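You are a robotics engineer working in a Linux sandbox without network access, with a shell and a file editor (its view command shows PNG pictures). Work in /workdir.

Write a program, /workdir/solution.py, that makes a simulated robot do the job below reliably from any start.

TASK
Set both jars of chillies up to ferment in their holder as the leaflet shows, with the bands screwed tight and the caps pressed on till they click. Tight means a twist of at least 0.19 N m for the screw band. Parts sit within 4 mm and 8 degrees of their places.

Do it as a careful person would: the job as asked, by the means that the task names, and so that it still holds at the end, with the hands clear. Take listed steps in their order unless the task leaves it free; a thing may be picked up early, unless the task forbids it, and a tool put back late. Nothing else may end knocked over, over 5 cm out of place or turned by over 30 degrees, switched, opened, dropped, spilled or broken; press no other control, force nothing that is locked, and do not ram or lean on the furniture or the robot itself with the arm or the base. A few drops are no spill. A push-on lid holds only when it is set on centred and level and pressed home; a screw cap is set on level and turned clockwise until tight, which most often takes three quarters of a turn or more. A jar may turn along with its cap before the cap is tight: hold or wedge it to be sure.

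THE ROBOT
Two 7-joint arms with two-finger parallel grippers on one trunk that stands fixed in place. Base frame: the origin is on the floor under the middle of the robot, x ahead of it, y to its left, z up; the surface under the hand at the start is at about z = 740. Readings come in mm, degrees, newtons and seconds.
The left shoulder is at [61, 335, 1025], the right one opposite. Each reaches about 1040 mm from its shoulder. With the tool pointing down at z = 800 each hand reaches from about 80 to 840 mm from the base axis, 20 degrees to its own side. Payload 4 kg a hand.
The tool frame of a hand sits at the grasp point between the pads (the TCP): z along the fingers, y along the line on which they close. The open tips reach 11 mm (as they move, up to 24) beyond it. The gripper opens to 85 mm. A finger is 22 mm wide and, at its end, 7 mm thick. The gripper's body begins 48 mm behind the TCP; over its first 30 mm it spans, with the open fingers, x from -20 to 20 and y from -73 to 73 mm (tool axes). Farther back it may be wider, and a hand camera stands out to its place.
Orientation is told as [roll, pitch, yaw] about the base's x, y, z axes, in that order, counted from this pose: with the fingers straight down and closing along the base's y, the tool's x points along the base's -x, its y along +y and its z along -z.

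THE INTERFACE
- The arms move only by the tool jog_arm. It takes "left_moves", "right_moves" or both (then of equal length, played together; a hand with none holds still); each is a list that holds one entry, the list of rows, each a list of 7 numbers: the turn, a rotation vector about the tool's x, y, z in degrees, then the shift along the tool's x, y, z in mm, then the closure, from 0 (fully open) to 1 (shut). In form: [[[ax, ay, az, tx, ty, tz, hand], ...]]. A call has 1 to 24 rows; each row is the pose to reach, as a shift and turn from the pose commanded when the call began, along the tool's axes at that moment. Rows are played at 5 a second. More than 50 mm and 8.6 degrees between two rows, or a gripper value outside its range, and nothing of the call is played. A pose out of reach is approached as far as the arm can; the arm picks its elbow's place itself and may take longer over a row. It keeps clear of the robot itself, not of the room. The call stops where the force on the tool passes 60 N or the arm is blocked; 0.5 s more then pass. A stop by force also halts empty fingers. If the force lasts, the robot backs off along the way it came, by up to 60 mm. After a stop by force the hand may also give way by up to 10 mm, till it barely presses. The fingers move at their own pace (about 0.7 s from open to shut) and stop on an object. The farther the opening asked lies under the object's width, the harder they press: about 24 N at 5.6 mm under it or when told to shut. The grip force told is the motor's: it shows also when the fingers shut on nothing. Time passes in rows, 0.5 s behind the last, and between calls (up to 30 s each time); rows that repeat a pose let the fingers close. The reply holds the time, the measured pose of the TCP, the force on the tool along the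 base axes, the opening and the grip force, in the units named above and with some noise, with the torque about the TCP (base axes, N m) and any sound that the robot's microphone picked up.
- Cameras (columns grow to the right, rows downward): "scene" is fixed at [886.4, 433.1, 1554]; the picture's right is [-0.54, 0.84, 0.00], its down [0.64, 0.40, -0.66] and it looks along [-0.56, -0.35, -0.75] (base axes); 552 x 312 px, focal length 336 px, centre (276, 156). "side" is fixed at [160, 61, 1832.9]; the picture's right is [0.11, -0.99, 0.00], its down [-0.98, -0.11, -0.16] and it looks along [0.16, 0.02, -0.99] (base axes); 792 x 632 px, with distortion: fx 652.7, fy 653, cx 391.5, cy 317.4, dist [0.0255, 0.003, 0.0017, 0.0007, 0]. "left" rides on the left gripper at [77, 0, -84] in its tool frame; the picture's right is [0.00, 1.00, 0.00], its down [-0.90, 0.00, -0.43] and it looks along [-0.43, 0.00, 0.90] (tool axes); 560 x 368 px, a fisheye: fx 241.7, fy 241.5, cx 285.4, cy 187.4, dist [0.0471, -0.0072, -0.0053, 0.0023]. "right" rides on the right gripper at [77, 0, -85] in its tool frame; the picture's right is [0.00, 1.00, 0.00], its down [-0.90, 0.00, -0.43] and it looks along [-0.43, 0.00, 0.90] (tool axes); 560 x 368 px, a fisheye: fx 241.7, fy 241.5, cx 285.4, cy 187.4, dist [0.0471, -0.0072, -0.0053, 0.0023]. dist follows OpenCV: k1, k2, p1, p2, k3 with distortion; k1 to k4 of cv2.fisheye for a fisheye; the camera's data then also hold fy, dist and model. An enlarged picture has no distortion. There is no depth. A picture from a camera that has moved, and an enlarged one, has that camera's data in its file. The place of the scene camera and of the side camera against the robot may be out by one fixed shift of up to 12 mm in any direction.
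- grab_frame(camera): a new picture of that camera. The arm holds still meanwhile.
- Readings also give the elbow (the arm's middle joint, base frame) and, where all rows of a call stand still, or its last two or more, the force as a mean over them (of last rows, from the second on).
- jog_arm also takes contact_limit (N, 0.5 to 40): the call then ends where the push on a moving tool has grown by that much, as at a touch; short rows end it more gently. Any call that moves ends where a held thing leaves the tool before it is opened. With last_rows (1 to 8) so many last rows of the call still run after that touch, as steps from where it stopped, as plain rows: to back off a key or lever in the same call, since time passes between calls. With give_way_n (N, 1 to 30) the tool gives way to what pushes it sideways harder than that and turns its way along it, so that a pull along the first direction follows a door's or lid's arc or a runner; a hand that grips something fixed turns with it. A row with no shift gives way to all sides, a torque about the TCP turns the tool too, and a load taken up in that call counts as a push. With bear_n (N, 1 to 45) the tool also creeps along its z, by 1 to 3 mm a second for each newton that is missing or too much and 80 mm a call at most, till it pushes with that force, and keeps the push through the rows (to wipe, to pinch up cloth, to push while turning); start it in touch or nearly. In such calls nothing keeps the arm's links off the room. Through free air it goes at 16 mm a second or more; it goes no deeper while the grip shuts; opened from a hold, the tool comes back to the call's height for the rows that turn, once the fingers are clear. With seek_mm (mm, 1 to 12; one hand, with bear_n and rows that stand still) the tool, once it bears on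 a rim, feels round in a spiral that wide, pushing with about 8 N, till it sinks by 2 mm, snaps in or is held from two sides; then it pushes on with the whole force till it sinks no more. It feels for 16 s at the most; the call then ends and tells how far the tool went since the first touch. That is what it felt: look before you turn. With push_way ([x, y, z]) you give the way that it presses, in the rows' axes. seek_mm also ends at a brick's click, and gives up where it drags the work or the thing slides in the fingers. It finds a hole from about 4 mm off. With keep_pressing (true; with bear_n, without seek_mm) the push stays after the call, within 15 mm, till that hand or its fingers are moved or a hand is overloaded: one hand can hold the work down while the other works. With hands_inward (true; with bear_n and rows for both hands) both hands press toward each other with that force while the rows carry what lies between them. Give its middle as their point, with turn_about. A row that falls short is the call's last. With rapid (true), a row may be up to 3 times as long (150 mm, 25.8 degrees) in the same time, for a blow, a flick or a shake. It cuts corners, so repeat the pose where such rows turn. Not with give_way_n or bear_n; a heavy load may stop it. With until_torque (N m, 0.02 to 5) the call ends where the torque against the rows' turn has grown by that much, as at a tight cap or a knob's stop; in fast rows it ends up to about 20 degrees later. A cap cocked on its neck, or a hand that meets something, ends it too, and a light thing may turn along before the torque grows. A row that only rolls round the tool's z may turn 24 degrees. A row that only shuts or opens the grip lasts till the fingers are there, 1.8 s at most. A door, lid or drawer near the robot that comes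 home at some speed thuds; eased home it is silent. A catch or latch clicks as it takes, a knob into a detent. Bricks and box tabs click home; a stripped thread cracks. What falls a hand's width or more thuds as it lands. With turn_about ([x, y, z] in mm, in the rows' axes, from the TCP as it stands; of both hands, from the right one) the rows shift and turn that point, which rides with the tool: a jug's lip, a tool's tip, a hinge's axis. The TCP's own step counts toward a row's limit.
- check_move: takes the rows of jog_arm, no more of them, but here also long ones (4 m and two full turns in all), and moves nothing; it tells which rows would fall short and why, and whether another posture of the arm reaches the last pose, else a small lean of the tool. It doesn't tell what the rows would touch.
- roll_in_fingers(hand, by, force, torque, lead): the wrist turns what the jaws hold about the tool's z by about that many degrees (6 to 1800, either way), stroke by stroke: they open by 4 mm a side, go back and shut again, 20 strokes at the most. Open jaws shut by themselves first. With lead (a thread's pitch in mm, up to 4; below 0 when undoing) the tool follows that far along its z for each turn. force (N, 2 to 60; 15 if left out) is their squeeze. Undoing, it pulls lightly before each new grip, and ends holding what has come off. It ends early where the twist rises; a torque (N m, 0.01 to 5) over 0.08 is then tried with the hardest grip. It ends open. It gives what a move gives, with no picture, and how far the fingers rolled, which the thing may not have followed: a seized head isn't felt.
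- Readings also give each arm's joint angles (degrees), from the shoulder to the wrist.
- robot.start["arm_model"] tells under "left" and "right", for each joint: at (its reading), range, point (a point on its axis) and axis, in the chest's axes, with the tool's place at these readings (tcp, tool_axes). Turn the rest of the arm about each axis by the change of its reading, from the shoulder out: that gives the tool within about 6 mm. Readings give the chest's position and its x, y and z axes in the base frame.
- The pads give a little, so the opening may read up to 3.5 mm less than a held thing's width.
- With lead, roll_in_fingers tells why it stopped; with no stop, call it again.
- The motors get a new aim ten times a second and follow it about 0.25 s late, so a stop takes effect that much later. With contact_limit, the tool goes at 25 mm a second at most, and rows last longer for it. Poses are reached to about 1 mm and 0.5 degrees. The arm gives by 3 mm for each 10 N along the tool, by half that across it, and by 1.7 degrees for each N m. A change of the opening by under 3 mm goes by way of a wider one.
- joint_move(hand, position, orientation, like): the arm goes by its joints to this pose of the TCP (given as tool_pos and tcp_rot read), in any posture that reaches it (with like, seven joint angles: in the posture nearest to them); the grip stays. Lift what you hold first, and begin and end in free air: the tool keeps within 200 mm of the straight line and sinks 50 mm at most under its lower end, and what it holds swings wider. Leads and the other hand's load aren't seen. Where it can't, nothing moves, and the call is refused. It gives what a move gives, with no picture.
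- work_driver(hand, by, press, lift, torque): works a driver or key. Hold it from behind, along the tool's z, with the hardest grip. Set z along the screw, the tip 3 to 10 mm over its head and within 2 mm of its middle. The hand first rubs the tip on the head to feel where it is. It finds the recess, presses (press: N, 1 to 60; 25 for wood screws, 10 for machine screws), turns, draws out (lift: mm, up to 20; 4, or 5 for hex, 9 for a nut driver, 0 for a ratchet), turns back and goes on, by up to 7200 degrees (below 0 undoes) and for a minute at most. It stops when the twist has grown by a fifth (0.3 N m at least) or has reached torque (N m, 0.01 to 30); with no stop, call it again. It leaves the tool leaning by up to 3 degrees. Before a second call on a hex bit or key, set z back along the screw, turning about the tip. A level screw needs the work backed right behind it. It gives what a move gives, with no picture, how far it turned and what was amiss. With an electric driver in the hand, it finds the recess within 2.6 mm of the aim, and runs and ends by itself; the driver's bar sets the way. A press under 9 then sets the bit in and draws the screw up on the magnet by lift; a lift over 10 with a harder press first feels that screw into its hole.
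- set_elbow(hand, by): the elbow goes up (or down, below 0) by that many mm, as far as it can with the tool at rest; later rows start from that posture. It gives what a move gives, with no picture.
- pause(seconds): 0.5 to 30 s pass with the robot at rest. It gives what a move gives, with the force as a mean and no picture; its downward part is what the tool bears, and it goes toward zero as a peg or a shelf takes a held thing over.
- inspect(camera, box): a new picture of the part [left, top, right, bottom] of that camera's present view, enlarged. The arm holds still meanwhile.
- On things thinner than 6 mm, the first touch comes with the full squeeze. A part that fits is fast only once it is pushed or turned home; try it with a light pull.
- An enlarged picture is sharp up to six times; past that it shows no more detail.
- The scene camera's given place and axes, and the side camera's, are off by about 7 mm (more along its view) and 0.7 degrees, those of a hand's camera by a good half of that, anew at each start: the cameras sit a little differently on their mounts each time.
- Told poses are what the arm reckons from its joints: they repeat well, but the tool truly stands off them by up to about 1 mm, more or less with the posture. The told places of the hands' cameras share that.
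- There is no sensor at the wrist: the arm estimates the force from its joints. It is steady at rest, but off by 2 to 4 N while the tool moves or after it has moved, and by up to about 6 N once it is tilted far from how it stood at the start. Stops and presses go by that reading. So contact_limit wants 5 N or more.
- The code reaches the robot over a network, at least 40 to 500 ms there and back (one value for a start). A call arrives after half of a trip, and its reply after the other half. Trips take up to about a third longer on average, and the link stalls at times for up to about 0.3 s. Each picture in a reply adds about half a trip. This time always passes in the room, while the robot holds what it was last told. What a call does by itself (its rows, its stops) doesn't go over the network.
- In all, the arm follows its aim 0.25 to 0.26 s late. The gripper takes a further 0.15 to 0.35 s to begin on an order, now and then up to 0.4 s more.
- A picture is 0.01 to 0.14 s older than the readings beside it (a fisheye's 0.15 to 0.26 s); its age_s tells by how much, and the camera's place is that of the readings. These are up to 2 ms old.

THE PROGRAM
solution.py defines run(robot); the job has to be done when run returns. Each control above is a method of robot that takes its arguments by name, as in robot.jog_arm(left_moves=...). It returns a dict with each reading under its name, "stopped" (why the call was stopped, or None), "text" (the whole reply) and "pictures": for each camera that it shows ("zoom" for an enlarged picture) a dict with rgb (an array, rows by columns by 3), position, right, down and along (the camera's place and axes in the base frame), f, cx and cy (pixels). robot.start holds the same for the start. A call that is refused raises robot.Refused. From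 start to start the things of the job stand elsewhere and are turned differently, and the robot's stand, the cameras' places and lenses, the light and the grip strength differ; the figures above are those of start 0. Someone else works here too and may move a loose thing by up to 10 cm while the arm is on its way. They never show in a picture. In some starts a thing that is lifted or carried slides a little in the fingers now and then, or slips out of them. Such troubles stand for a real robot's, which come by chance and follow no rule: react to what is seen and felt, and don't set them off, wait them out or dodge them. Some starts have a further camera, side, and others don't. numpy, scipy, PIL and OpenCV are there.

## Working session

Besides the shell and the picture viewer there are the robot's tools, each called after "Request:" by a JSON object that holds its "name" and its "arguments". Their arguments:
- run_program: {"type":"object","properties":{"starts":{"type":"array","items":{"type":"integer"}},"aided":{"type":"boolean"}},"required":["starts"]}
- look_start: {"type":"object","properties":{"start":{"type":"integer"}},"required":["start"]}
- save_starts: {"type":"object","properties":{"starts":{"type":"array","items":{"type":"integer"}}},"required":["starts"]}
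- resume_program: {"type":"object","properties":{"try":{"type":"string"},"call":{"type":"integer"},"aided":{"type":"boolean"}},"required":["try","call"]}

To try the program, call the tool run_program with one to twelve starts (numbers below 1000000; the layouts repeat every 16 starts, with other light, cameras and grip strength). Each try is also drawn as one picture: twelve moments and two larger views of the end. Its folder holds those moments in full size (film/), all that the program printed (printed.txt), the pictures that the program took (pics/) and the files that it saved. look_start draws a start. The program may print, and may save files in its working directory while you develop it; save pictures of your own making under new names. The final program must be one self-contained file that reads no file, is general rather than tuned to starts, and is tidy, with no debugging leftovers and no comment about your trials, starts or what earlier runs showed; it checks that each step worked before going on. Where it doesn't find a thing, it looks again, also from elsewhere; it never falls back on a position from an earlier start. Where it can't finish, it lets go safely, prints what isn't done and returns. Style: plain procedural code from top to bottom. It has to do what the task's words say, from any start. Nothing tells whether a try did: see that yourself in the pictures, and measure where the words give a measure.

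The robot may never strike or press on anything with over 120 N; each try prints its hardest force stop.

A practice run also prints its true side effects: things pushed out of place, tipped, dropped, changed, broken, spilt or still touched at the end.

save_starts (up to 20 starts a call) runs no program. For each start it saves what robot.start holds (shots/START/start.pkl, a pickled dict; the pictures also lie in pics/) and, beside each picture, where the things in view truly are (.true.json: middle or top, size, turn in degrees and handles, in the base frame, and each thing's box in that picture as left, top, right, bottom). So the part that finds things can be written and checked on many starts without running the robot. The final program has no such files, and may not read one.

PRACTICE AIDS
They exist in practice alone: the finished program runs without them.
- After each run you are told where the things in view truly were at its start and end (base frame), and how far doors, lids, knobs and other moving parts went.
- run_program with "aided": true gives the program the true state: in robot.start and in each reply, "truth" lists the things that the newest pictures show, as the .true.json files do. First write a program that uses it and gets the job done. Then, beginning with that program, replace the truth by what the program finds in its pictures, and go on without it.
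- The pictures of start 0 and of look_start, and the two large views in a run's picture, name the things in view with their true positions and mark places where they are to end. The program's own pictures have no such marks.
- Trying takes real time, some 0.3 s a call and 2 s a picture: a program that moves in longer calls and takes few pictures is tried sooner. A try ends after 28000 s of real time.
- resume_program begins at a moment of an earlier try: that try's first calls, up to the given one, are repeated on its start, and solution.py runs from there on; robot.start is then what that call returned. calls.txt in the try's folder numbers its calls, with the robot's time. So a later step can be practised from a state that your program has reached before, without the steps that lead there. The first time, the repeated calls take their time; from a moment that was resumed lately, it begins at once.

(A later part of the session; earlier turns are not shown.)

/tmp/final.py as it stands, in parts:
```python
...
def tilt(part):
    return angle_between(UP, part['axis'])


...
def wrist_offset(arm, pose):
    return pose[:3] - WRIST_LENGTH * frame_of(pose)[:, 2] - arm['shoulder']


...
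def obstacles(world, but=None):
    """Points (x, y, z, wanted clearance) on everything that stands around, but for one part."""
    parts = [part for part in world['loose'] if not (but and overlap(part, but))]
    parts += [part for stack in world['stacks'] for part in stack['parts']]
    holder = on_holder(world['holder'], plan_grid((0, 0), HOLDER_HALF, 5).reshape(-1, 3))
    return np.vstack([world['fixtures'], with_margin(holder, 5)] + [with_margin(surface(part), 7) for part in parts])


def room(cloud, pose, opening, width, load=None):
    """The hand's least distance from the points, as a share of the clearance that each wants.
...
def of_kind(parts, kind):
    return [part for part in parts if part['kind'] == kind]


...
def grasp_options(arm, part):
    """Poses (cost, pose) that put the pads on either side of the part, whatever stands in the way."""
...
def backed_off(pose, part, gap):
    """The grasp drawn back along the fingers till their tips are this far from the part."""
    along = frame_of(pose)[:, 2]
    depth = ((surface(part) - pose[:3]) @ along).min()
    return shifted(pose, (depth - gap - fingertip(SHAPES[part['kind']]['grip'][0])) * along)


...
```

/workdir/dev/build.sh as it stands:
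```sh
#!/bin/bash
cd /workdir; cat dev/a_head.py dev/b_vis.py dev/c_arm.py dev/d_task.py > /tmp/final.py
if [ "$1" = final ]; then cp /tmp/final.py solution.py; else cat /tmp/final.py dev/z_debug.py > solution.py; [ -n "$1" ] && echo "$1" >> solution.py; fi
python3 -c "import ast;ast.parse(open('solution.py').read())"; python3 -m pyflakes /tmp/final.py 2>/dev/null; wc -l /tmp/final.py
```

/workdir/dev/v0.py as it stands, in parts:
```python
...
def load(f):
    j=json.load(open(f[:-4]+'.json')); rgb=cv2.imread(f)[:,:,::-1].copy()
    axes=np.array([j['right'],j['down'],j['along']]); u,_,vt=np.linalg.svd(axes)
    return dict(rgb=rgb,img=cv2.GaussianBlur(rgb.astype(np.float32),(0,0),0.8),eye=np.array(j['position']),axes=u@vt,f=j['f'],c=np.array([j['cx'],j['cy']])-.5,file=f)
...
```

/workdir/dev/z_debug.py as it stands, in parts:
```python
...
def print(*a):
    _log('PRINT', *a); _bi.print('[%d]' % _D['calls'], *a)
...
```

```bash
cd /workdir && for r in 008_start14 009_start30 010_start30 011_start30 012_start30; do echo == $r; ls runs/${r}; [ -f runs/$r/log.txt ] && tail -45 runs/$r/log.txt | cut -c1-200; done | head -260
```

```text
== 008_start14
calls.txt
film
film.png
fit_01_jar.png
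fit_02_held jar.png
fit_03_jar.png
fit_04_weight.png
fit_05_held weight.png
fit_06_held weight.png
fit_07_placed weight.png
fit_08_lid.png
fit_09_held lid.png
fit_10_held lid.png
fit_11_placed lid.png
fit_12_band.png
fit_13_held band.png
fit_14_held band.png
fit_15_cup.png
fit_16_held cup.png
fit_17_held cup.png
fit_18_placed cup.png
fit_19_bell.png
fit_20_held bell.png
fit_21_held bell.png
fit_22_placed bell.png
fit_23_cap.png
fit_24_held cap.png
fit_25_held cap.png
fit_26_placed cap.png
log.json
log.txt
pics
printed.txt
solution.py
state.pkl
  FIT  cap [418.85 458.08 752.42] [-0.02 -0.17] moved [-0.15 -0.92  2.42] in tool [-0.28  1.1  84.28] [-0.27 -0.12]
go [418.9 458.1 794.9] left [418.  458.3 794.8] yaw -90.2 [ 0. -0.] q7 -64.3 F [1.1, -0.4, 0.1] T [-0.14, 0.11, 0.01] w 61.1 0.0 t 184.1 
go [418.9 458.1 777.4] left [418.8 458.3 777.1] yaw -90.2 [0.  0.1] q7 -64.0 F [0.8, -0.4, 1.0] T [-0.07, -0.06, 0.02] w 61.1 0.1 t 184.8 
go [418.8 458.1 777.3] left [418.7 458.2 777.3] yaw -90.1 [ 0. -0.] q7 -64.0 F [0.9, -0.5, 1.1] T [-0.13, 0.09, -0.08] w 38.9 35.5 t 186.8 
go [418.8 458.1 807.3] left [419.  458.  807.8] yaw -90.2 [ 0. -0.] q7 -64.4 F [1.4, -1.5, 0.9] T [0.07, 0.1, -0.23] w 38.9 36.0 t 187.8 
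go [ 418.9  458.1 1030. ] left [ 418.5  457.4 1029.8] yaw -90.1 [ 0. -0.] q7 -68.4 F [1.8, -1.6, 1.1] T [0.22, 0.23, 0.06] w 38.9 36.1 t 189.4 
zoom held cap [199, 149, 371, 321] 686.7 281.3 119.1 (560, 560, 3)
  FIT held  cap [ 418.23  458.34 1003.59] [-0.37 -0.83] moved [-0.42  1.06 -1.33] in tool [ 0.94 -0.27 26.21] [-0.83 -0.37]
go [ 570.1  163.5 1030. ] left [ 570.7  163.4 1030.6] yaw -89.8 [ 0. -0.] q7 -108.1 F [1.1, -0.6, 1.9] T [0.02, -0.07, 0.03] w 38.9 36.0 t 192.6 
go [570.1 163.5 965.2] left [570.8 163.7 964.6] yaw -89.6 [ 0. -0.] q7 -109.0 F [1.4, -1.3, 1.5] T [0.05, 0.07, 0.04] w 38.9 36.3 t 194.3 
zoom held cap [199, 146, 370, 318] 693.7 283.1 128.1 (560, 560, 3)
  FIT held  cap [570.59 164.72 938.43] [-0.14 -1.01] moved [0.07 0.08 0.04] in tool [ 1.02 -0.2  26.17] [-1.01 -0.15]
go [570.3 163.5 940. ] left [571.4 163.4 956.4] yaw -89.6 [-0.1 -0.4] q7 -109.0 F [1.1, -1.0, 0.9] T [0.07, 0.07, -0.09] w 38.9 36.2 t 196.5 ["stopped in row 6 (left hand): the force on the tool chang
zoom watch cap [233, 148, 339, 254] 1231.7 276.7 206.5 (560, 560, 3)
   TRUTH {'name': 'red chilli jar', 'centre': [571.0, 165.0, 812.0], 'yaw': 160.0, 'tilt': 0, 'foot_top_z': [762.0, 862.0]}
   TRUTH {'name': 'pickling weight', 'centre': [571.0, 166.0, 845.0], 'yaw': -103.0, 'tilt': 0, 'foot_top_z': [832.0, 858.0]}
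   TRUTH {'name': 'grommet lid', 'centre': [572.0, 165.0, 868.0], 'yaw': 175.0, 'tilt': 0, 'foot_top_z': [856.0, 880.0]}
   TRUTH {'name': 'airlock bell', 'centre': [570.0, 164.0, 910.0], 'yaw': -14.0, 'tilt': 0, 'foot_top_z': [892.0, 928.0]}
   TRUTH {'name': 'airlock cup', 'centre': [572.0, 165.0, 898.0], 'yaw': -15.0, 'tilt': 0, 'foot_top_z': [865.0, 931.0]}
   TRUTH {'name': 'airlock cap', 'centre': [572.0, 164.0, 936.0], 'yaw': 32.0, 'tilt': 0, 'foot_top_z': [929.0, 942.0]}
bottom of cap at [  1.45  -0.1  168.17]
go [571.4 163.4 956.4] left [571.4 163.4 948.9] yaw -90.1 [-0.2  0. ] q7 -108.4 F [0.2, -0.3, 7.5] T [0.15, 0.22, 0.02] w 38.9 35.8 t 199.0 ['heard: snap']
bottom of cap at [  1.27  -0.14 160.67]
go [571.4 163.4 948.9] left [571.7 163.4 948.8] yaw -90.1 [-0.3 -0.2] q7 -108.2 F [-1.0, -0.3, 15.1] T [0.08, 0.16, 0.02] w 38.9 35.6 t 201.4 
bottom of cap at [  1.66  -0.19 160.57]
go [571.7 163.4 948.8] left [572.7 162.5 948.4] yaw -90.1 [-0.4 -0.6] q7 -108.3 F [-1.6, 1.0, 24.4] T [-0.05, 0.29, 0.05] w 38.9 35.8 t 203.8 
bottom of cap at [  2.84  -1.13 160.17]
zoom watch cap [233, 148, 339, 253] 1231.7 276.7 209.4 (560, 560, 3)
   TRUTH {'name': 'red chilli jar', 'centre': [571.0, 165.0, 812.0], 'yaw': 160.0, 'tilt': 0, 'foot_top_z': [762.0, 862.0]}
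   TRUTH {'name': 'pickling weight', 'centre': [571.0, 166.0, 845.0], 'yaw': -103.0, 'tilt': 0, 'foot_top_z': [832.0, 858.0]}
   TRUTH {'name': 'grommet lid', 'centre': [572.0, 165.0, 868.0], 'yaw': 175.0, 'tilt': 0, 'foot_top_z': [856.0, 880.0]}
   TRUTH {'name': 'airlock bell', 'centre': [571.0, 163.0, 910.0], 'yaw': -14.0, 'tilt': 1, 'foot_top_z': [892.0, 929.0]}
   TRUTH {'name': 'airlock cup', 'centre': [572.0, 164.0, 898.0], 'yaw': -15.0, 'tilt': 1, 'foot_top_z': [864.0, 931.0]}
   TRUTH {'name': 'airlock cap', 'centre': [573.0, 163.0, 928.0], 'yaw': 31.0, 'tilt': 1, 'foot_top_z': [921.0, 934.0]}
go [572.7 162.5 948.4] left [573.2 162.4 947.7] yaw -90.1 [-0.4 -0.6] q7 -108.3 F [1.4, -0.2, 0.4] T [-0.02, 0.2, 0.05] w 44.7 0.1 t 206.0 
go [ 572.7  162.5 1018.4] left [ 571.2  163.2 1002.3] yaw -90.1 [-0.1  0. ] q7 -108.2 F [0.5, -0.7, 1.3] T [-0.03, -0.03, -0.03] w 44.7 0.0 t 207.4 
zoom placed cap [218, 123, 348, 254] 986.7 290.5 275.0 (560, 560, 3)
  FIT placed  cap [571.96 164.05 922.76] [ 0.02 -1.24] moved [ 2.1  -0.34 -1.25] in tool [ 0.99  0.76 79.54] [-1.34  0.03]
zoom watch cap [233, 148, 339, 254] 1231.7 276.7 206.5 (560, 560, 3)
   TRUTH {'name': 'red chilli jar', 'centre': [571.0, 165.0, 812.0], 'yaw': 160.0, 'tilt': 0, 'foot_top_z': [762.0, 862.0]}
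   TRUTH {'name': 'pickling weight', 'centre': [571.0, 166.0, 845.0], 'yaw': -103.0, 'tilt': 0, 'foot_top_z': [832.0, 858.0]}
   TRUTH {'name': 'grommet lid', 'centre': [572.0, 165.0, 868.0], 'yaw': 175.0, 'tilt': 0, 'foot_top_z': [856.0, 880.0]}
   TRUTH {'name': 'airlock bell', 'centre': [570.0, 164.0, 910.0], 'yaw': -14.0, 'tilt': 0, 'foot_top_z': [892.0, 928.0]}
   TRUTH {'name': 'airlock cup', 'centre': [572.0, 164.0, 898.0], 'yaw': -15.0, 'tilt': 0, 'foot_top_z': [865.0, 931.0]}
   TRUTH {'name': 'airlock cap', 'centre': [572.0, 164.0, 928.0], 'yaw': 31.0, 'tilt': 0, 'foot_top_z': [922.0, 934.0]}
== 009_start30
calls.txt
film
film.png
log.json
log.txt
pics
printed.txt
solution.py
roll 360 0.3 left [570.2 163.8 874.6] yaw -270.3 [-0.2  0.2] q7 51.3 F [1.0, -0.1, -0.5] T [-0.26, 0.16, 0.04] w 69.7 0.0 t 137.2 ['fingers rolled: 360.0', 'strokes: 3']
zoom watch band [231, 121, 334, 223] 1267.6 295.9 365.5 (560, 560, 3)
   TRUTH {'name': 'red chilli jar', 'centre': [571.0, 164.0, 812.0], 'yaw': 85.0, 'tilt': 0, 'foot_top_z': [762.0, 862.0]}
   TRUTH {'name': 'pickling weight', 'centre': [571.0, 163.0, 845.0], 'yaw': -178.0, 'tilt': 0, 'foot_top_z': [832.0, 858.0]}
   TRUTH {'name': 'grommet lid', 'centre': [571.0, 164.0, 868.0], 'yaw': 99.0, 'tilt': 0, 'foot_top_z': [856.0, 880.0]}
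   TRUTH {'name': 'screw band', 'centre': [571.0, 164.0, 863.0], 'yaw': 42.0, 'tilt': 0, 'foot_top_z': [855.0, 871.0]}
roll 360 0.3 left [569.8 166.1 873.8] yaw -270.6 [-0.1  0.2] q7 56.0 F [1.4, 0.6, -1.1] T [-0.19, 0.13, 0.15] w 69.2 0.2 t 171.7 ['fingers rolled: 360.0', 'strokes: 4']
zoom watch band [231, 121, 334, 223] 1267.6 295.9 365.5 (560, 560, 3)
   TRUTH {'name': 'red chilli jar', 'centre': [570.0, 166.0, 812.0], 'yaw': -77.0, 'tilt': 0, 'foot_top_z': [762.0, 862.0]}
   TRUTH {'name': 'pickling weight', 'centre': [570.0, 167.0, 845.0], 'yaw': 20.0, 'tilt': 0, 'foot_top_z': [832.0, 858.0]}
   TRUTH {'name': 'grommet lid', 'centre': [570.0, 166.0, 868.0], 'yaw': -63.0, 'tilt': 0, 'foot_top_z': [856.0, 880.0]}
   TRUTH {'name': 'screw band', 'centre': [570.0, 166.0, 861.0], 'yaw': 44.0, 'tilt': 0, 'foot_top_z': [852.0, 869.0]}
roll 360 0.3 left [568.5 164.7 873.9] yaw -270.3 [0.  0.5] q7 57.8 F [0.4, 0.0, -1.1] T [-0.21, 0.1, 0.06] w 69.2 0.1 t 205.1 ['fingers rolled: 360.0', 'strokes: 4']
zoom watch band [231, 121, 334, 223] 1267.6 295.9 365.5 (560, 560, 3)
   TRUTH {'name': 'red chilli jar', 'centre': [569.0, 164.0, 812.0], 'yaw': 13.0, 'tilt': 0, 'foot_top_z': [762.0, 862.0]}
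   TRUTH {'name': 'pickling weight', 'centre': [569.0, 164.0, 845.0], 'yaw': 110.0, 'tilt': 0, 'foot_top_z': [832.0, 858.0]}
   TRUTH {'name': 'grommet lid', 'centre': [569.0, 165.0, 868.0], 'yaw': 27.0, 'tilt': 0, 'foot_top_z': [856.0, 880.0]}
   TRUTH {'name': 'screw band', 'centre': [569.0, 164.0, 860.0], 'yaw': 44.0, 'tilt': 0, 'foot_top_z': [851.0, 868.0]}
roll 180 0.4 left [569.8 163.8 874.5] yaw -270.4 [0.  0.7] q7 58.8 F [-0.4, -0.5, -0.7] T [0.02, 0.07, 0.03] w 69.2 0.1 t 224.4 ['fingers rolled: 180.0', 'strokes: 3']
zoom watch band [231, 121, 334, 223] 1267.6 295.9 365.5 (560, 560, 3)
   TRUTH {'name': 'red chilli jar', 'centre': [570.0, 164.0, 812.0], 'yaw': -167.0, 'tilt': 0, 'foot_top_z': [762.0, 862.0]}
   TRUTH {'name': 'pickling weight', 'centre': [571.0, 165.0, 845.0], 'yaw': -69.0, 'tilt': 0, 'foot_top_z': [832.0, 858.0]}
   TRUTH {'name': 'grommet lid', 'centre': [570.0, 164.0, 868.0], 'yaw': -152.0, 'tilt': 0, 'foot_top_z': [856.0, 880.0]}
   TRUTH {'name': 'screw band', 'centre': [570.0, 164.0, 860.0], 'yaw': -136.0, 'tilt': 0, 'foot_top_z': [851.0, 868.0]}
roll 180 0.6 left [569.6 163.7 875.5] yaw -270.6 [-0.3  0.8] q7 59.6 F [-1.8, -1.1, -0.8] T [0.09, -0.32, 0.14] w 69.2 0.1 t 244.2 ['fingers rolled: 180.0', 'strokes: 3']
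zoom watch band [231, 121, 334, 223] 1267.6 295.9 365.5 (560, 560, 3)
   TRUTH {'name': 'red chilli jar', 'centre': [569.0, 165.0, 812.0], 'yaw': 13.0, 'tilt': 0, 'foot_top_z': [762.0, 862.0]}
   TRUTH {'name': 'pickling weight', 'centre': [568.0, 164.0, 845.0], 'yaw': 111.0, 'tilt': 0, 'foot_top_z': [832.0, 858.0]}
   TRUTH {'name': 'grommet lid', 'centre': [569.0, 165.0, 868.0], 'yaw': 28.0, 'tilt': 0, 'foot_top_z': [856.0, 880.0]}
   TRUTH {'name': 'screw band', 'centre': [569.0, 165.0, 860.0], 'yaw': 44.0, 'tilt': 0, 'foot_top_z': [851.0, 868.0]}
roll 180 0.9 left [570.9 164.  876.2] yaw -270.4 [-0.2  1.3] q7 60.2 F [-0.7, 0.4, -0.9] T [-0.15, -0.13, -0.03] w 69.2 0.1 t 264.4 ['fingers rolled: 180.0', 'strokes: 3']
zoom watch band [231, 121, 334, 223] 1267.6 295.9 365.5 (560, 560, 3)
   TRUTH {'name': 'red chilli jar', 'centre': [570.0, 165.0, 812.0], 'yaw': -166.0, 'tilt': 0, 'foot_top_z': [762.0, 862.0]}
   TRUTH {'name': 'pickling weight', 'centre': [571.0, 166.0, 845.0], 'yaw': -69.0, 'tilt': 0, 'foot_top_z': [832.0, 858.0]}
   TRUTH {'name': 'grommet lid', 'centre': [571.0, 165.0, 868.0], 'yaw': -152.0, 'tilt': 0, 'foot_top_z': [856.0, 880.0]}
   TRUTH {'name': 'screw band', 'centre': [570.0, 165.0, 860.0], 'yaw': -135.0, 'tilt': 0, 'foot_top_z': [851.0, 868.0]}
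== 010_start30
calls.txt
film
film.png
log.json
log.txt
pics
printed.txt
solution.py
state.pkl
   TRUTH {'name': 'pickling weight', 'centre': [572.0, 166.0, 846.0], 'yaw': -149.0, 'tilt': 1, 'foot_top_z': [832.0, 859.0]}
   TRUTH {'name': 'grommet lid', 'centre': [572.0, 167.0, 868.0], 'yaw': 128.0, 'tilt': 1, 'foot_top_z': [856.0, 881.0]}
   TRUTH {'name': 'screw band', 'centre': [571.0, 167.0, 860.0], 'yaw': 144.0, 'tilt': 1, 'foot_top_z': [851.0, 869.0]}
go [569.2 168.9 871.9] left [569.4 167.3 872.4] yaw -200.2 [-0.8  0.2] q7 -8.9 F [-0.8, -2.2, -0.2] T [-0.5, 0.17, -0.1] w 56.8 40.2 t 177.1 
zoom watch band [231, 121, 334, 223] 1267.6 295.9 365.5 (560, 560, 3)
   TRUTH {'name': 'red chilli jar', 'centre': [571.0, 166.0, 812.0], 'yaw': 106.0, 'tilt': 1, 'foot_top_z': [762.0, 863.0]}
   TRUTH {'name': 'pickling weight', 'centre': [572.0, 166.0, 845.0], 'yaw': -157.0, 'tilt': 1, 'foot_top_z': [832.0, 859.0]}
   TRUTH {'name': 'grommet lid', 'centre': [572.0, 167.0, 868.0], 'yaw': 120.0, 'tilt': 1, 'foot_top_z': [856.0, 881.0]}
   TRUTH {'name': 'screw band', 'centre': [571.0, 167.0, 860.0], 'yaw': 136.0, 'tilt': 1, 'foot_top_z': [851.0, 869.0]}
go [569.2 171.9 871.9] left [569.4 168.  872.4] yaw -200.3 [-1.3  0.2] q7 -8.4 F [0.6, -5.3, -0.8] T [-0.71, 0.22, -0.12] w 56.8 40.0 t 178.5 
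zoom watch band [231, 121, 334, 223] 1267.6 295.9 365.5 (560, 560, 3)
   TRUTH {'name': 'red chilli jar', 'centre': [571.0, 167.0, 813.0], 'yaw': 106.0, 'tilt': 1, 'foot_top_z': [762.0, 864.0]}
   TRUTH {'name': 'pickling weight', 'centre': [571.0, 167.0, 846.0], 'yaw': -157.0, 'tilt': 1, 'foot_top_z': [832.0, 859.0]}
   TRUTH {'name': 'grommet lid', 'centre': [571.0, 168.0, 869.0], 'yaw': 120.0, 'tilt': 1, 'foot_top_z': [856.0, 881.0]}
   TRUTH {'name': 'screw band', 'centre': [571.0, 168.0, 860.0], 'yaw': 136.0, 'tilt': 1, 'foot_top_z': [851.0, 869.0]}
go [569.2 171.9 871.9] left [568.9 168.5 872.4] yaw -208.2 [-1.3  0.3] q7 -1.5 F [-1.9, -7.3, 0.4] T [-0.45, 0.25, -0.12] w 56.8 40.2 t 180.0 
zoom watch band [231, 121, 333, 223] 1281.0 299.0 366.3 (560, 560, 3)
   TRUTH {'name': 'red chilli jar', 'centre': [570.0, 167.0, 813.0], 'yaw': 98.0, 'tilt': 1, 'foot_top_z': [762.0, 864.0]}
   TRUTH {'name': 'pickling weight', 'centre': [571.0, 167.0, 846.0], 'yaw': -165.0, 'tilt': 1, 'foot_top_z': [832.0, 859.0]}
   TRUTH {'name': 'grommet lid', 'centre': [571.0, 168.0, 869.0], 'yaw': 112.0, 'tilt': 1, 'foot_top_z': [856.0, 881.0]}
   TRUTH {'name': 'screw band', 'centre': [571.0, 168.0, 860.0], 'yaw': 128.0, 'tilt': 1, 'foot_top_z': [851.0, 870.0]}
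go [569.2 171.9 871.9] left [568.9 168.3 872.4] yaw -216.3 [-1.1  0.5] q7 4.4 F [-0.7, -6.7, 0.1] T [-0.47, 0.43, -0.03] w 56.8 40.2 t 181.4 
zoom watch band [231, 121, 334, 223] 1267.6 295.9 365.5 (560, 560, 3)
   TRUTH {'name': 'red chilli jar', 'centre': [570.0, 167.0, 813.0], 'yaw': 90.0, 'tilt': 1, 'foot_top_z': [762.0, 863.0]}
   TRUTH {'name': 'pickling weight', 'centre': [570.0, 167.0, 846.0], 'yaw': -173.0, 'tilt': 1, 'foot_top_z': [832.0, 859.0]}
   TRUTH {'name': 'grommet lid', 'centre': [571.0, 168.0, 869.0], 'yaw': 104.0, 'tilt': 1, 'foot_top_z': [856.0, 881.0]}
   TRUTH {'name': 'screw band', 'centre': [570.0, 168.0, 860.0], 'yaw': 120.0, 'tilt': 1, 'foot_top_z': [851.0, 870.0]}
go [569.2 171.9 871.9] left [568.9 168.8 872.6] yaw -224.3 [-0.8  0.6] q7 11.3 F [-1.5, -4.9, 0.9] T [-0.42, 0.17, 0.02] w 56.3 40.4 t 182.9 
zoom watch band [231, 121, 333, 223] 1281.0 299.0 366.3 (560, 560, 3)
   TRUTH {'name': 'red chilli jar', 'centre': [570.0, 167.0, 813.0], 'yaw': 82.0, 'tilt': 1, 'foot_top_z': [762.0, 863.0]}
   TRUTH {'name': 'pickling weight', 'centre': [570.0, 167.0, 846.0], 'yaw': 179.0, 'tilt': 1, 'foot_top_z': [832.0, 859.0]}
   TRUTH {'name': 'grommet lid', 'centre': [571.0, 168.0, 869.0], 'yaw': 96.0, 'tilt': 1, 'foot_top_z': [856.0, 881.0]}
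   TRUTH {'name': 'screw band', 'centre': [570.0, 168.0, 860.0], 'yaw': 112.0, 'tilt': 1, 'foot_top_z': [851.0, 870.0]}
go [569.2 162.9 871.9] left [569.5 164.4 872. ] yaw -224.1 [0.3 0.1] q7 9.8 F [-0.9, 1.7, 2.1] T [0.15, -0.06, 0.0] w 56.3 40.1 t 184.4 
zoom watch band [231, 121, 334, 223] 1267.6 295.9 365.5 (560, 560, 3)
   TRUTH {'name': 'red chilli jar', 'centre': [571.0, 164.0, 812.0], 'yaw': 82.0, 'tilt': 0, 'foot_top_z': [762.0, 862.0]}
   TRUTH {'name': 'pickling weight', 'centre': [571.0, 163.0, 845.0], 'yaw': 180.0, 'tilt': 0, 'foot_top_z': [832.0, 858.0]}
   TRUTH {'name': 'grommet lid', 'centre': [571.0, 164.0, 868.0], 'yaw': 97.0, 'tilt': 0, 'foot_top_z': [856.0, 880.0]}
   TRUTH {'name': 'screw band', 'centre': [571.0, 164.0, 860.0], 'yaw': 112.0, 'tilt': 0, 'foot_top_z': [851.0, 868.0]}
go [569.2 162.9 871.9] left [569.6 162.9 871.7] yaw -224.2 [-0.2  0.2] q7 10.0 F [1.1, 1.1, -1.9] T [-0.37, 0.17, 0.05] w 72.5 0.0 t 186.3 
zoom watch band [231, 121, 334, 223] 1267.6 295.9 365.5 (560, 560, 3)
   TRUTH {'name': 'red chilli jar', 'centre': [571.0, 164.0, 812.0], 'yaw': 82.0, 'tilt': 0, 'foot_top_z': [762.0, 862.0]}
   TRUTH {'name': 'pickling weight', 'centre': [571.0, 163.0, 845.0], 'yaw': 180.0, 'tilt': 0, 'foot_top_z': [832.0, 858.0]}
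   TRUTH {'name': 'grommet lid', 'centre': [571.0, 164.0, 868.0], 'yaw': 97.0, 'tilt': 0, 'foot_top_z': [856.0, 880.0]}
   TRUTH {'name': 'screw band', 'centre': [571.0, 164.0, 860.0], 'yaw': 113.0, 'tilt': 0, 'foot_top_z': [851.0, 868.0]}
== 011_start30
calls.txt
film
film.png
log.json
log.txt
pics
printed.txt
solution.py
   TRUTH {'name': 'pickling weight', 'centre': [572.0, 165.0, 845.0], 'yaw': -140.0, 'tilt': 0, 'foot_top_z': [832.0, 858.0]}
   TRUTH {'name': 'grommet lid', 'centre': [572.0, 166.0, 868.0], 'yaw': 136.0, 'tilt': 0, 'foot_top_z': [856.0, 880.0]}
   TRUTH {'name': 'screw band', 'centre': [572.0, 166.0, 860.0], 'yaw': 148.0, 'tilt': 0, 'foot_top_z': [851.0, 868.0]}
go [569.1 160.8 885.6] left [571.  164.8 882.9] yaw -203.4 [ 0.3 -0.7] q7 -6.7 F [-5.7, 6.3, 29.1] T [-0.07, 0.25, 0.24] w 45.1 11.7 t 189.5 
zoom watch band [231, 120, 333, 223] 1272.0 298.9 368.3 (560, 560, 3)
   TRUTH {'name': 'red chilli jar', 'centre': [572.0, 166.0, 812.0], 'yaw': 122.0, 'tilt': 0, 'foot_top_z': [762.0, 862.0]}
   TRUTH {'name': 'pickling weight', 'centre': [572.0, 165.0, 845.0], 'yaw': -140.0, 'tilt': 0, 'foot_top_z': [832.0, 858.0]}
   TRUTH {'name': 'grommet lid', 'centre': [572.0, 165.0, 868.0], 'yaw': 136.0, 'tilt': 0, 'foot_top_z': [856.0, 880.0]}
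   TRUTH {'name': 'screw band', 'centre': [572.0, 165.0, 860.0], 'yaw': 148.0, 'tilt': 0, 'foot_top_z': [851.0, 868.0]}
go [571.  164.8 882.9] left [571.1 164.4 882.4] yaw -203.5 [ 0.1 -0.7] q7 -6.6 F [-9.0, 8.6, 40.8] T [-0.16, 0.39, 0.18] w 46.5 16.7 t 191.9 
zoom watch band [231, 120, 333, 223] 1272.0 298.9 368.3 (560, 560, 3)
   TRUTH {'name': 'red chilli jar', 'centre': [572.0, 165.0, 812.0], 'yaw': 122.0, 'tilt': 0, 'foot_top_z': [762.0, 862.0]}
   TRUTH {'name': 'pickling weight', 'centre': [572.0, 165.0, 845.0], 'yaw': -140.0, 'tilt': 0, 'foot_top_z': [832.0, 858.0]}
   TRUTH {'name': 'grommet lid', 'centre': [572.0, 165.0, 868.0], 'yaw': 136.0, 'tilt': 0, 'foot_top_z': [856.0, 880.0]}
   TRUTH {'name': 'screw band', 'centre': [572.0, 165.0, 860.0], 'yaw': 148.0, 'tilt': 0, 'foot_top_z': [851.0, 868.0]}
go [571.1 164.4 882.4] left [572.6 163.1 882.2] yaw -227.4 [-0.  -0.7] q7 14.0 F [-6.7, 4.9, 37.1] T [-0.22, 0.27, 0.22] w 47.9 16.7 t 194.3 
zoom watch band [231, 121, 333, 223] 1281.0 299.0 366.3 (560, 560, 3)
   TRUTH {'name': 'red chilli jar', 'centre': [572.0, 165.0, 812.0], 'yaw': 113.0, 'tilt': 0, 'foot_top_z': [762.0, 862.0]}
   TRUTH {'name': 'pickling weight', 'centre': [572.0, 164.0, 845.0], 'yaw': -149.0, 'tilt': 0, 'foot_top_z': [832.0, 858.0]}
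   TRUTH {'name': 'grommet lid', 'centre': [573.0, 165.0, 868.0], 'yaw': 126.0, 'tilt': 0, 'foot_top_z': [856.0, 880.0]}
   TRUTH {'name': 'screw band', 'centre': [572.0, 165.0, 860.0], 'yaw': 139.0, 'tilt': 0, 'foot_top_z': [851.0, 868.0]}
go [572.6 163.1 882.2] left [571.9 162.2 882.6] yaw -251.3 [ 0.  -0.6] q7 34.4 F [-9.6, 6.2, 39.3] T [-0.49, 0.0, 0.17] w 47.6 16.3 t 196.7 
zoom watch band [231, 120, 333, 223] 1272.0 298.9 368.3 (560, 560, 3)
   TRUTH {'name': 'red chilli jar', 'centre': [572.0, 165.0, 812.0], 'yaw': 92.0, 'tilt': 0, 'foot_top_z': [762.0, 862.0]}
   TRUTH {'name': 'pickling weight', 'centre': [572.0, 164.0, 845.0], 'yaw': -170.0, 'tilt': 0, 'foot_top_z': [832.0, 858.0]}
   TRUTH {'name': 'grommet lid', 'centre': [572.0, 164.0, 868.0], 'yaw': 105.0, 'tilt': 0, 'foot_top_z': [856.0, 880.0]}
   TRUTH {'name': 'screw band', 'centre': [572.0, 165.0, 860.0], 'yaw': 117.0, 'tilt': 0, 'foot_top_z': [851.0, 868.0]}
go [571.9 162.2 882.6] left [571.2 162.2 882.6] yaw -275.1 [-0.1 -0.7] q7 55.0 F [-8.2, 3.1, 40.0] T [0.32, 0.33, 0.41] w 47.9 17.8 t 198.6 
zoom watch band [231, 121, 333, 223] 1281.0 299.0 366.3 (560, 560, 3)
   TRUTH {'name': 'red chilli jar', 'centre': [572.0, 165.0, 812.0], 'yaw': 70.0, 'tilt': 0, 'foot_top_z': [762.0, 862.0]}
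   TRUTH {'name': 'pickling weight', 'centre': [572.0, 165.0, 845.0], 'yaw': 167.0, 'tilt': 0, 'foot_top_z': [832.0, 858.0]}
   TRUTH {'name': 'grommet lid', 'centre': [572.0, 164.0, 868.0], 'yaw': 83.0, 'tilt': 0, 'foot_top_z': [856.0, 880.0]}
   TRUTH {'name': 'screw band', 'centre': [572.0, 165.0, 860.0], 'yaw': 95.0, 'tilt': 0, 'foot_top_z': [851.0, 868.0]}
go [571.2 162.2 882.6] left [570.9 163.  884.6] yaw -276.0 [-0.1  0. ] q7 56.3 F [1.5, 0.4, 3.1] T [0.12, -0.01, -0.12] w 44.5 0.1 t 201.7 
zoom watch band [231, 121, 334, 223] 1267.6 295.9 365.5 (560, 560, 3)
   TRUTH {'name': 'red chilli jar', 'centre': [572.0, 165.0, 812.0], 'yaw': 70.0, 'tilt': 0, 'foot_top_z': [762.0, 862.0]}
   TRUTH {'name': 'pickling weight', 'centre': [571.0, 165.0, 845.0], 'yaw': 167.0, 'tilt': 0, 'foot_top_z': [832.0, 858.0]}
   TRUTH {'name': 'grommet lid', 'centre': [572.0, 164.0, 868.0], 'yaw': 82.0, 'tilt': 0, 'foot_top_z': [856.0, 880.0]}
   TRUTH {'name': 'screw band', 'centre': [571.0, 165.0, 860.0], 'yaw': 95.0, 'tilt': 0, 'foot_top_z': [851.0, 868.0]}
go [570.9 163.  924.6] left [570.3 161.4 923.6] yaw -276.0 [-0.2  0.1] q7 57.8 F [-0.9, 1.0, 0.1] T [-0.24, -0.11, -0.05] w 41.2 0.0 t 202.8 ['stopped in row 1 (left hand): the held thing left the too
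zoom watch band [231, 121, 334, 223] 1267.6 295.9 365.5 (560, 560, 3)
   TRUTH {'name': 'red chilli jar', 'centre': [572.0, 165.0, 812.0], 'yaw': 72.0, 'tilt': 0, 'foot_top_z': [762.0, 862.0]}
   TRUTH {'name': 'pickling weight', 'centre': [571.0, 164.0, 845.0], 'yaw': 169.0, 'tilt': 0, 'foot_top_z': [832.0, 858.0]}
   TRUTH {'name': 'grommet lid', 'centre': [572.0, 164.0, 868.0], 'yaw': 84.0, 'tilt': 0, 'foot_top_z': [856.0, 880.0]}
   TRUTH {'name': 'screw band', 'centre': [572.0, 165.0, 860.0], 'yaw': 97.0, 'tilt': 0, 'foot_top_z': [851.0, 868.0]}
== 012_start30
calls.txt
film
film.png
log.json
log.txt
pics
printed.txt
solution.py
state.pkl
   TRUTH {'name': 'red chilli jar', 'centre': [571.0, 164.0, 812.0], 'yaw': 134.0, 'tilt': 0, 'foot_top_z': [762.0, 862.0]}
   TRUTH {'name': 'pickling weight', 'centre': [572.0, 164.0, 845.0], 'yaw': -128.0, 'tilt': 0, 'foot_top_z': [832.0, 858.0]}
   TRUTH {'name': 'grommet lid', 'centre': [572.0, 164.0, 868.0], 'yaw': 148.0, 'tilt': 0, 'foot_top_z': [856.0, 880.0]}
   TRUTH {'name': 'screw band', 'centre': [571.0, 164.0, 860.0], 'yaw': 158.0, 'tilt': 0, 'foot_top_z': [851.0, 868.0]}
go [569.6 163.2 871.8] left [570.3 163.6 871.9] yaw -190.9 [0.  0.2] q7 -17.8 F [2.6, 1.6, -1.8] T [-0.12, 0.01, 1.13] w 55.2 40.8 t 204.7 
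     right T [0.16, 0.2, -0.8] [0.7, -52.1, -2.3]
zoom w [161, 119, 410, 368] 407.0 279.5 140.7 (560, 560, 3)
   TRUTH {'name': 'red chilli jar', 'centre': [571.0, 164.0, 812.0], 'yaw': 132.0, 'tilt': 0, 'foot_top_z': [762.0, 862.0]}
   TRUTH {'name': 'pickling weight', 'centre': [572.0, 164.0, 845.0], 'yaw': -130.0, 'tilt': 0, 'foot_top_z': [832.0, 858.0]}
   TRUTH {'name': 'grommet lid', 'centre': [572.0, 164.0, 868.0], 'yaw': 145.0, 'tilt': 0, 'foot_top_z': [856.0, 880.0]}
   TRUTH {'name': 'screw band', 'centre': [572.0, 164.0, 860.0], 'yaw': 155.0, 'tilt': 0, 'foot_top_z': [851.0, 868.0]}
go [569.6 163.2 871.8] left [569.5 163.7 871.9] yaw -194.8 [0.1 0.3] q7 -14.5 F [-0.4, 2.6, -2.3] T [-0.08, -0.05, 1.18] w 55.7 40.9 t 205.9 
     right T [0.38, 0.12, -0.73] [0.8, -52.0, -2.5]
zoom w [161, 118, 411, 367] 406.3 278.2 143.4 (560, 560, 3)
   TRUTH {'name': 'red chilli jar', 'centre': [571.0, 164.0, 812.0], 'yaw': 132.0, 'tilt': 1, 'foot_top_z': [762.0, 863.0]}
```

```bash
cd /workdir && cat dev/off.py && cat > /tmp/t1.py <<'EOF'
import pickle, numpy as np
exec(open('/tmp/final.py').read())
np.set_printoptions(precision=1, suppress=True, linewidth=200)
arms, world = pickle.load(open('runs/013_start12/state_307.pkl','rb'))
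for p in world['loose']: print(p['kind'], p['pos'], p['axis'].round(2).tolist(), round(p['score'],2))
print(world['holder'], world['board'])
cups = of_kind(world['loose'],'cup')[:2]
for part in cups:
  for arm in arms:
    cloud = obstacles(world, but=part)
    n=0
    for cost, pose in grasp_options(arm, part):
        if tilt(part)>60:
            print(arm['side'], round(cost,2), pose, 'wrist %.0f'%np.linalg.norm(wrist_offset(arm, backed_off(pose, part, 10))), 'room %.2f'%room(cloud,pose,40,32), 'fix %.2f'%room(world['fixtures'],pose,40,32))
EOF
bash dev/build.sh; python3 /tmp/t1.py
```

```text
import sys,pickle,json,glob,time,re
import numpy as np, cv2
np.set_printoptions(precision=2,suppress=True,linewidth=200)
exec(open('/workdir/dev/a_head.py').read()+open('/workdir/dev/b_vis.py').read())
sys.path.insert(0,'/workdir/dev'); from mont import mont
C=pickle.load(open('/workdir/dev/cal.pkl','rb'))
def raw(f):
    j=json.load(open(f[:-4]+'.json')); j['rgb']=cv2.imread(f)[:,:,::-1].copy(); return j
def dataset(d):
    L=json.load(open(d+'/log.json')); F=sorted(glob.glob(d+'/pics/*zoom.png'))
    for l,f in zip(L,F): l['file']=f
    return L
WH={}
def white(d,h):
    if (d,h) not in WH:
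        m=C[d,h]; W=[]
        for l in dataset(d):
            if l['hand']==h and l['tag']=='calib':
                p=remounted(prepare(raw(l['file']),np.ones(3)),m); W.append(np.median(sample(p['image'],project(p,m[6:9]+circle(15,0,20)[0])[None])[0],0))
        W=np.mean(W,0); WH[d,h]=W/W[1]*200
    return WH[d,h]
def tip(w): return np.sqrt(55**2-(w/2-7)**2)-31.1
def getpic(d,l):
    r=raw(l['file']); p=remounted(prepare(r,white(d,l['hand'])),C[d,l['hand']]); p['rgb']=r['rgb']
    w=l['w']
    for s in (-1,1):
        for hx,th,z1 in ((12,8,1),(20,32,-30)):
            P=np.array([[x,s*y,z] for x in (-hx,hx) for y in (w/2-1,w/2+th+7) for z in (tip(w)+z1,-60)])@np.array(l['R']).T+l['p']
            cv2.fillConvexPoly(p['clear'],cv2.convexHull(project(p,P).astype(np.int32)),0)
    return p
def kindof(n): return n[:-11]+' jar' if n.endswith('jar') else n.split()[-1]
def truths(l): return [dict(t,kind=kindof(t['name'])) for t in l['truth'] if kindof(t['name']) in SHAPES]
def draw(pic,part,im=None,col=(0,255,0),rad=12):
    im=pic['rgb'].copy() if im is None else im
    for u in project(pic,match(pic,part,1)[0]): cv2.circle(im,tuple((u*16).round().astype(int)),rad,col,-1,cv2.LINE_AA,4)
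    return im

def trueboard(d):
    c=C[d,'left'][6:9]-[50,0,0]
    return np.array([[1,0,c[0]+160],[-1,0,160-c[0]],[0,1,c[1]+380],[0,-1,380-c[1]]])
1344 /tmp/final.py
cap [ 373.6 -249.6  749.8] [0.0, -0.0, 1.0] 1.0
cap [652.5 370.6 749.8] [0.0, 0.0, 1.0] 0.96
cup [370.2 108.8 749.7] [0.02, 0.01, 1.0] 0.95
bell [ 492.2 -341.3  749.4] [0.01, 0.0, 1.0] 0.93
cup [456.1  16.6 766.6] [1.0, -0.04, -0.05] 0.89
cup [ 717.8 -454.6  755.9] [-0.1, -0.99, 0.05] 0.79
cup [368.1 100.8 764.7] [-0.53, -0.85, -0.0] 0.76
cup [ 671.1 -403.4  755.6] [-0.87, -0.5, -0.03] 0.62
cup [ 622.8 -463.5  755.4] [0.01, -1.0, 0.02] 0.62
cup [ 658.7 -418.1  755.3] [1.0, -0.02, -0.0] 0.61
bell [363.5 329.2 749.8] [0.01, 0.0, 1.0] 0.5
cup [ 594.6 -431.9  756.1] [0.82, -0.57, -0.01] 0.34
cap [615.9 268.2 750. ] [0.0, 0.01, 1.0] 0.17
[569.8   9.5   0.1] [[  -1.     0.  -362.3]
 [   0.    -1.   369.4]
 [   1.     0.   676.9]
 [  -0.     1.   386.6]]
left 3.09 [ 520.2   13.8  776.4 -362.4    1.4   32.9   -0. ] wrist 727 room -3.34 fix 3.95
left 3.69 [ 521.8   13.8  778.9 -362.4    1.4   32.9   -0. ] wrist 727 room -3.31 fix 3.95
left 4.29 [ 522.9   13.7  780.6 -362.4    1.4   32.9   -0. ] wrist 727 room -3.26 fix 3.95
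left 3.99 [ 512.7   14.2  778.8 -362.4    0.1    2.9   -0. ] wrist 577 room -0.60 fix 9.73
left 4.59 [ 512.9   14.2  781.8 -362.4    0.1    2.9   -0. ] wrist 577 room -0.60 fix 9.73
left 5.19 [ 513.    14.2  783.8 -362.4    0.1    2.9   -0. ] wrist 577 room -0.60 fix 9.73
left 2.79 [ 522.3   13.8  774.8 -362.4    1.8   42.9   -0. ] wrist 772 room -2.85 fix -0.11
left 3.39 [ 524.3   13.7  777.  -362.4    1.8   42.9   -0. ] wrist 772 room -2.85 fix -0.11
left 3.99 [ 525.7   13.6  778.5 -362.4    1.8   42.9   -0. ] wrist 772 room -2.85 fix -0.11
left 3.54 [ 516.6   14.   778.1 -362.4    0.8   17.9   -0. ] wrist 654 room -2.87 fix 9.51
left 4.14 [ 517.5   14.   781.  -362.4    0.8   17.9   -0. ] wrist 654 room -2.87 fix 9.51
left 4.74 [ 518.2   13.9  782.9 -362.4    0.8   17.9   -0. ] wrist 654 room -2.87 fix 9.51
left 3.18 [ 516.6   14.   778.1 -182.4    0.8   17.9   -0. ] wrist 654 room -2.87 fix 5.85
left 3.78 [ 517.5   14.   781.  -182.4    0.8   17.9   -0. ] wrist 654 room -2.87 fix 5.85
left 4.38 [ 518.2   13.9  782.9 -182.4    0.8   17.9   -0. ] wrist 654 room -2.87 fix 5.85
left 2.43 [ 522.3   13.8  774.8 -182.4    1.8   42.9   -0. ] wrist 772 room -2.85 fix -1.53
left 3.03 [ 524.3   13.7  777.  -182.4    1.8   42.9   -0. ] wrist 772 room -2.85 fix -1.53
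left 3.63 [ 525.7   13.6  778.5 -182.4    1.8   42.9   -0. ] wrist 772 room -2.85 fix -1.53
left 3.63 [ 512.7   14.2  778.8 -182.4    0.1    2.9   -0. ] wrist 577 room -0.60 fix 6.06
left 4.23 [ 512.9   14.2  781.8 -182.4    0.1    2.9   -0. ] wrist 577 room -0.60 fix 6.11
left 4.83 [ 513.    14.2  783.8 -182.4    0.1    2.9   -0. ] wrist 577 room -0.60 fix 6.23
left 2.73 [ 520.2   13.8  776.4 -182.4    1.4   32.9   -0. ] wrist 727 room -3.34 fix 0.50
left 3.33 [ 521.8   13.8  778.9 -182.4    1.4   32.9   -0. ] wrist 727 room -3.31 fix 0.50
left 3.93 [ 522.9   13.7  780.6 -182.4    1.4   32.9   -0. ] wrist 727 room -3.26 fix 0.50
right 2.97 [520.2  13.8 776.4  -2.4   1.4  32.9  -0. ] wrist 733 room -3.34 fix 3.95
right 3.57 [521.8  13.8 778.9  -2.4   1.4  32.9  -0. ] wrist 733 room -3.31 fix 3.95
right 4.17 [522.9  13.7 780.6  -2.4   1.4  32.9  -0. ] wrist 733 room -3.26 fix 3.95
right 3.87 [512.7  14.2 778.8  -2.4   0.1   2.9  -0. ] wrist 592 room -0.60 fix 9.73
right 4.47 [512.9  14.2 781.8  -2.4   0.1   2.9  -0. ] wrist 592 room -0.60 fix 9.73
right 5.07 [513.   14.2 783.8  -2.4   0.1   2.9  -0. ] wrist 592 room -0.60 fix 9.73
right 2.67 [522.3  13.8 774.8  -2.4   1.8  42.9  -0. ] wrist 775 room -2.85 fix -0.11
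right 3.27 [524.3  13.7 777.   -2.4   1.8  42.9  -0. ] wrist 775 room -2.85 fix -0.11
right 3.87 [525.7  13.6 778.5  -2.4   1.8  42.9  -0. ] wrist 775 room -2.85 fix -0.11
right 3.42 [516.6  14.  778.1  -2.4   0.8  17.9  -0. ] wrist 664 room -2.87 fix 9.51
right 4.02 [517.5  14.  781.   -2.4   0.8  17.9  -0. ] wrist 664 room -2.87 fix 9.51
right 4.62 [518.2  13.9 782.9  -2.4   0.8  17.9  -0. ] wrist 664 room -2.87 fix 9.51
right 3.3 [ 516.6   14.   778.1 -182.4    0.8   17.9   -0. ] wrist 664 room -2.87 fix 5.85
right 3.9 [ 517.5   14.   781.  -182.4    0.8   17.9   -0. ] wrist 664 room -2.87 fix 5.85
right 4.5 [ 518.2   13.9  782.9 -182.4    0.8   17.9   -0. ] wrist 664 room -2.87 fix 5.85
right 2.55 [ 522.3   13.8  774.8 -182.4    1.8   42.9   -0. ] wrist 775 room -2.85 fix -1.53
right 3.15 [ 524.3   13.7  777.  -182.4    1.8   42.9   -0. ] wrist 775 room -2.85 fix -1.53
right 3.75 [ 525.7   13.6  778.5 -182.4    1.8   42.9   -0. ] wrist 775 room -2.85 fix -1.53
right 3.75 [ 512.7   14.2  778.8 -182.4    0.1    2.9   -0. ] wrist 592 room -0.60 fix 6.06
right 4.35 [ 512.9   14.2  781.8 -182.4    0.1    2.9   -0. ] wrist 592 room -0.60 fix 6.11
right 4.95 [ 513.    14.2  783.8 -182.4    0.1    2.9   -0. ] wrist 592 room -0.60 fix 6.23
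right 2.85 [ 520.2   13.8  776.4 -182.4    1.4   32.9   -0. ] wrist 733 room -3.34 fix 0.50
right 3.45 [ 521.8   13.8  778.9 -182.4    1.4   32.9   -0. ] wrist 733 room -3.31 fix 0.50
right 4.05 [ 522.9   13.7  780.6 -182.4    1.4   32.9   -0. ] wrist 733 room -3.26 fix 0.50
```

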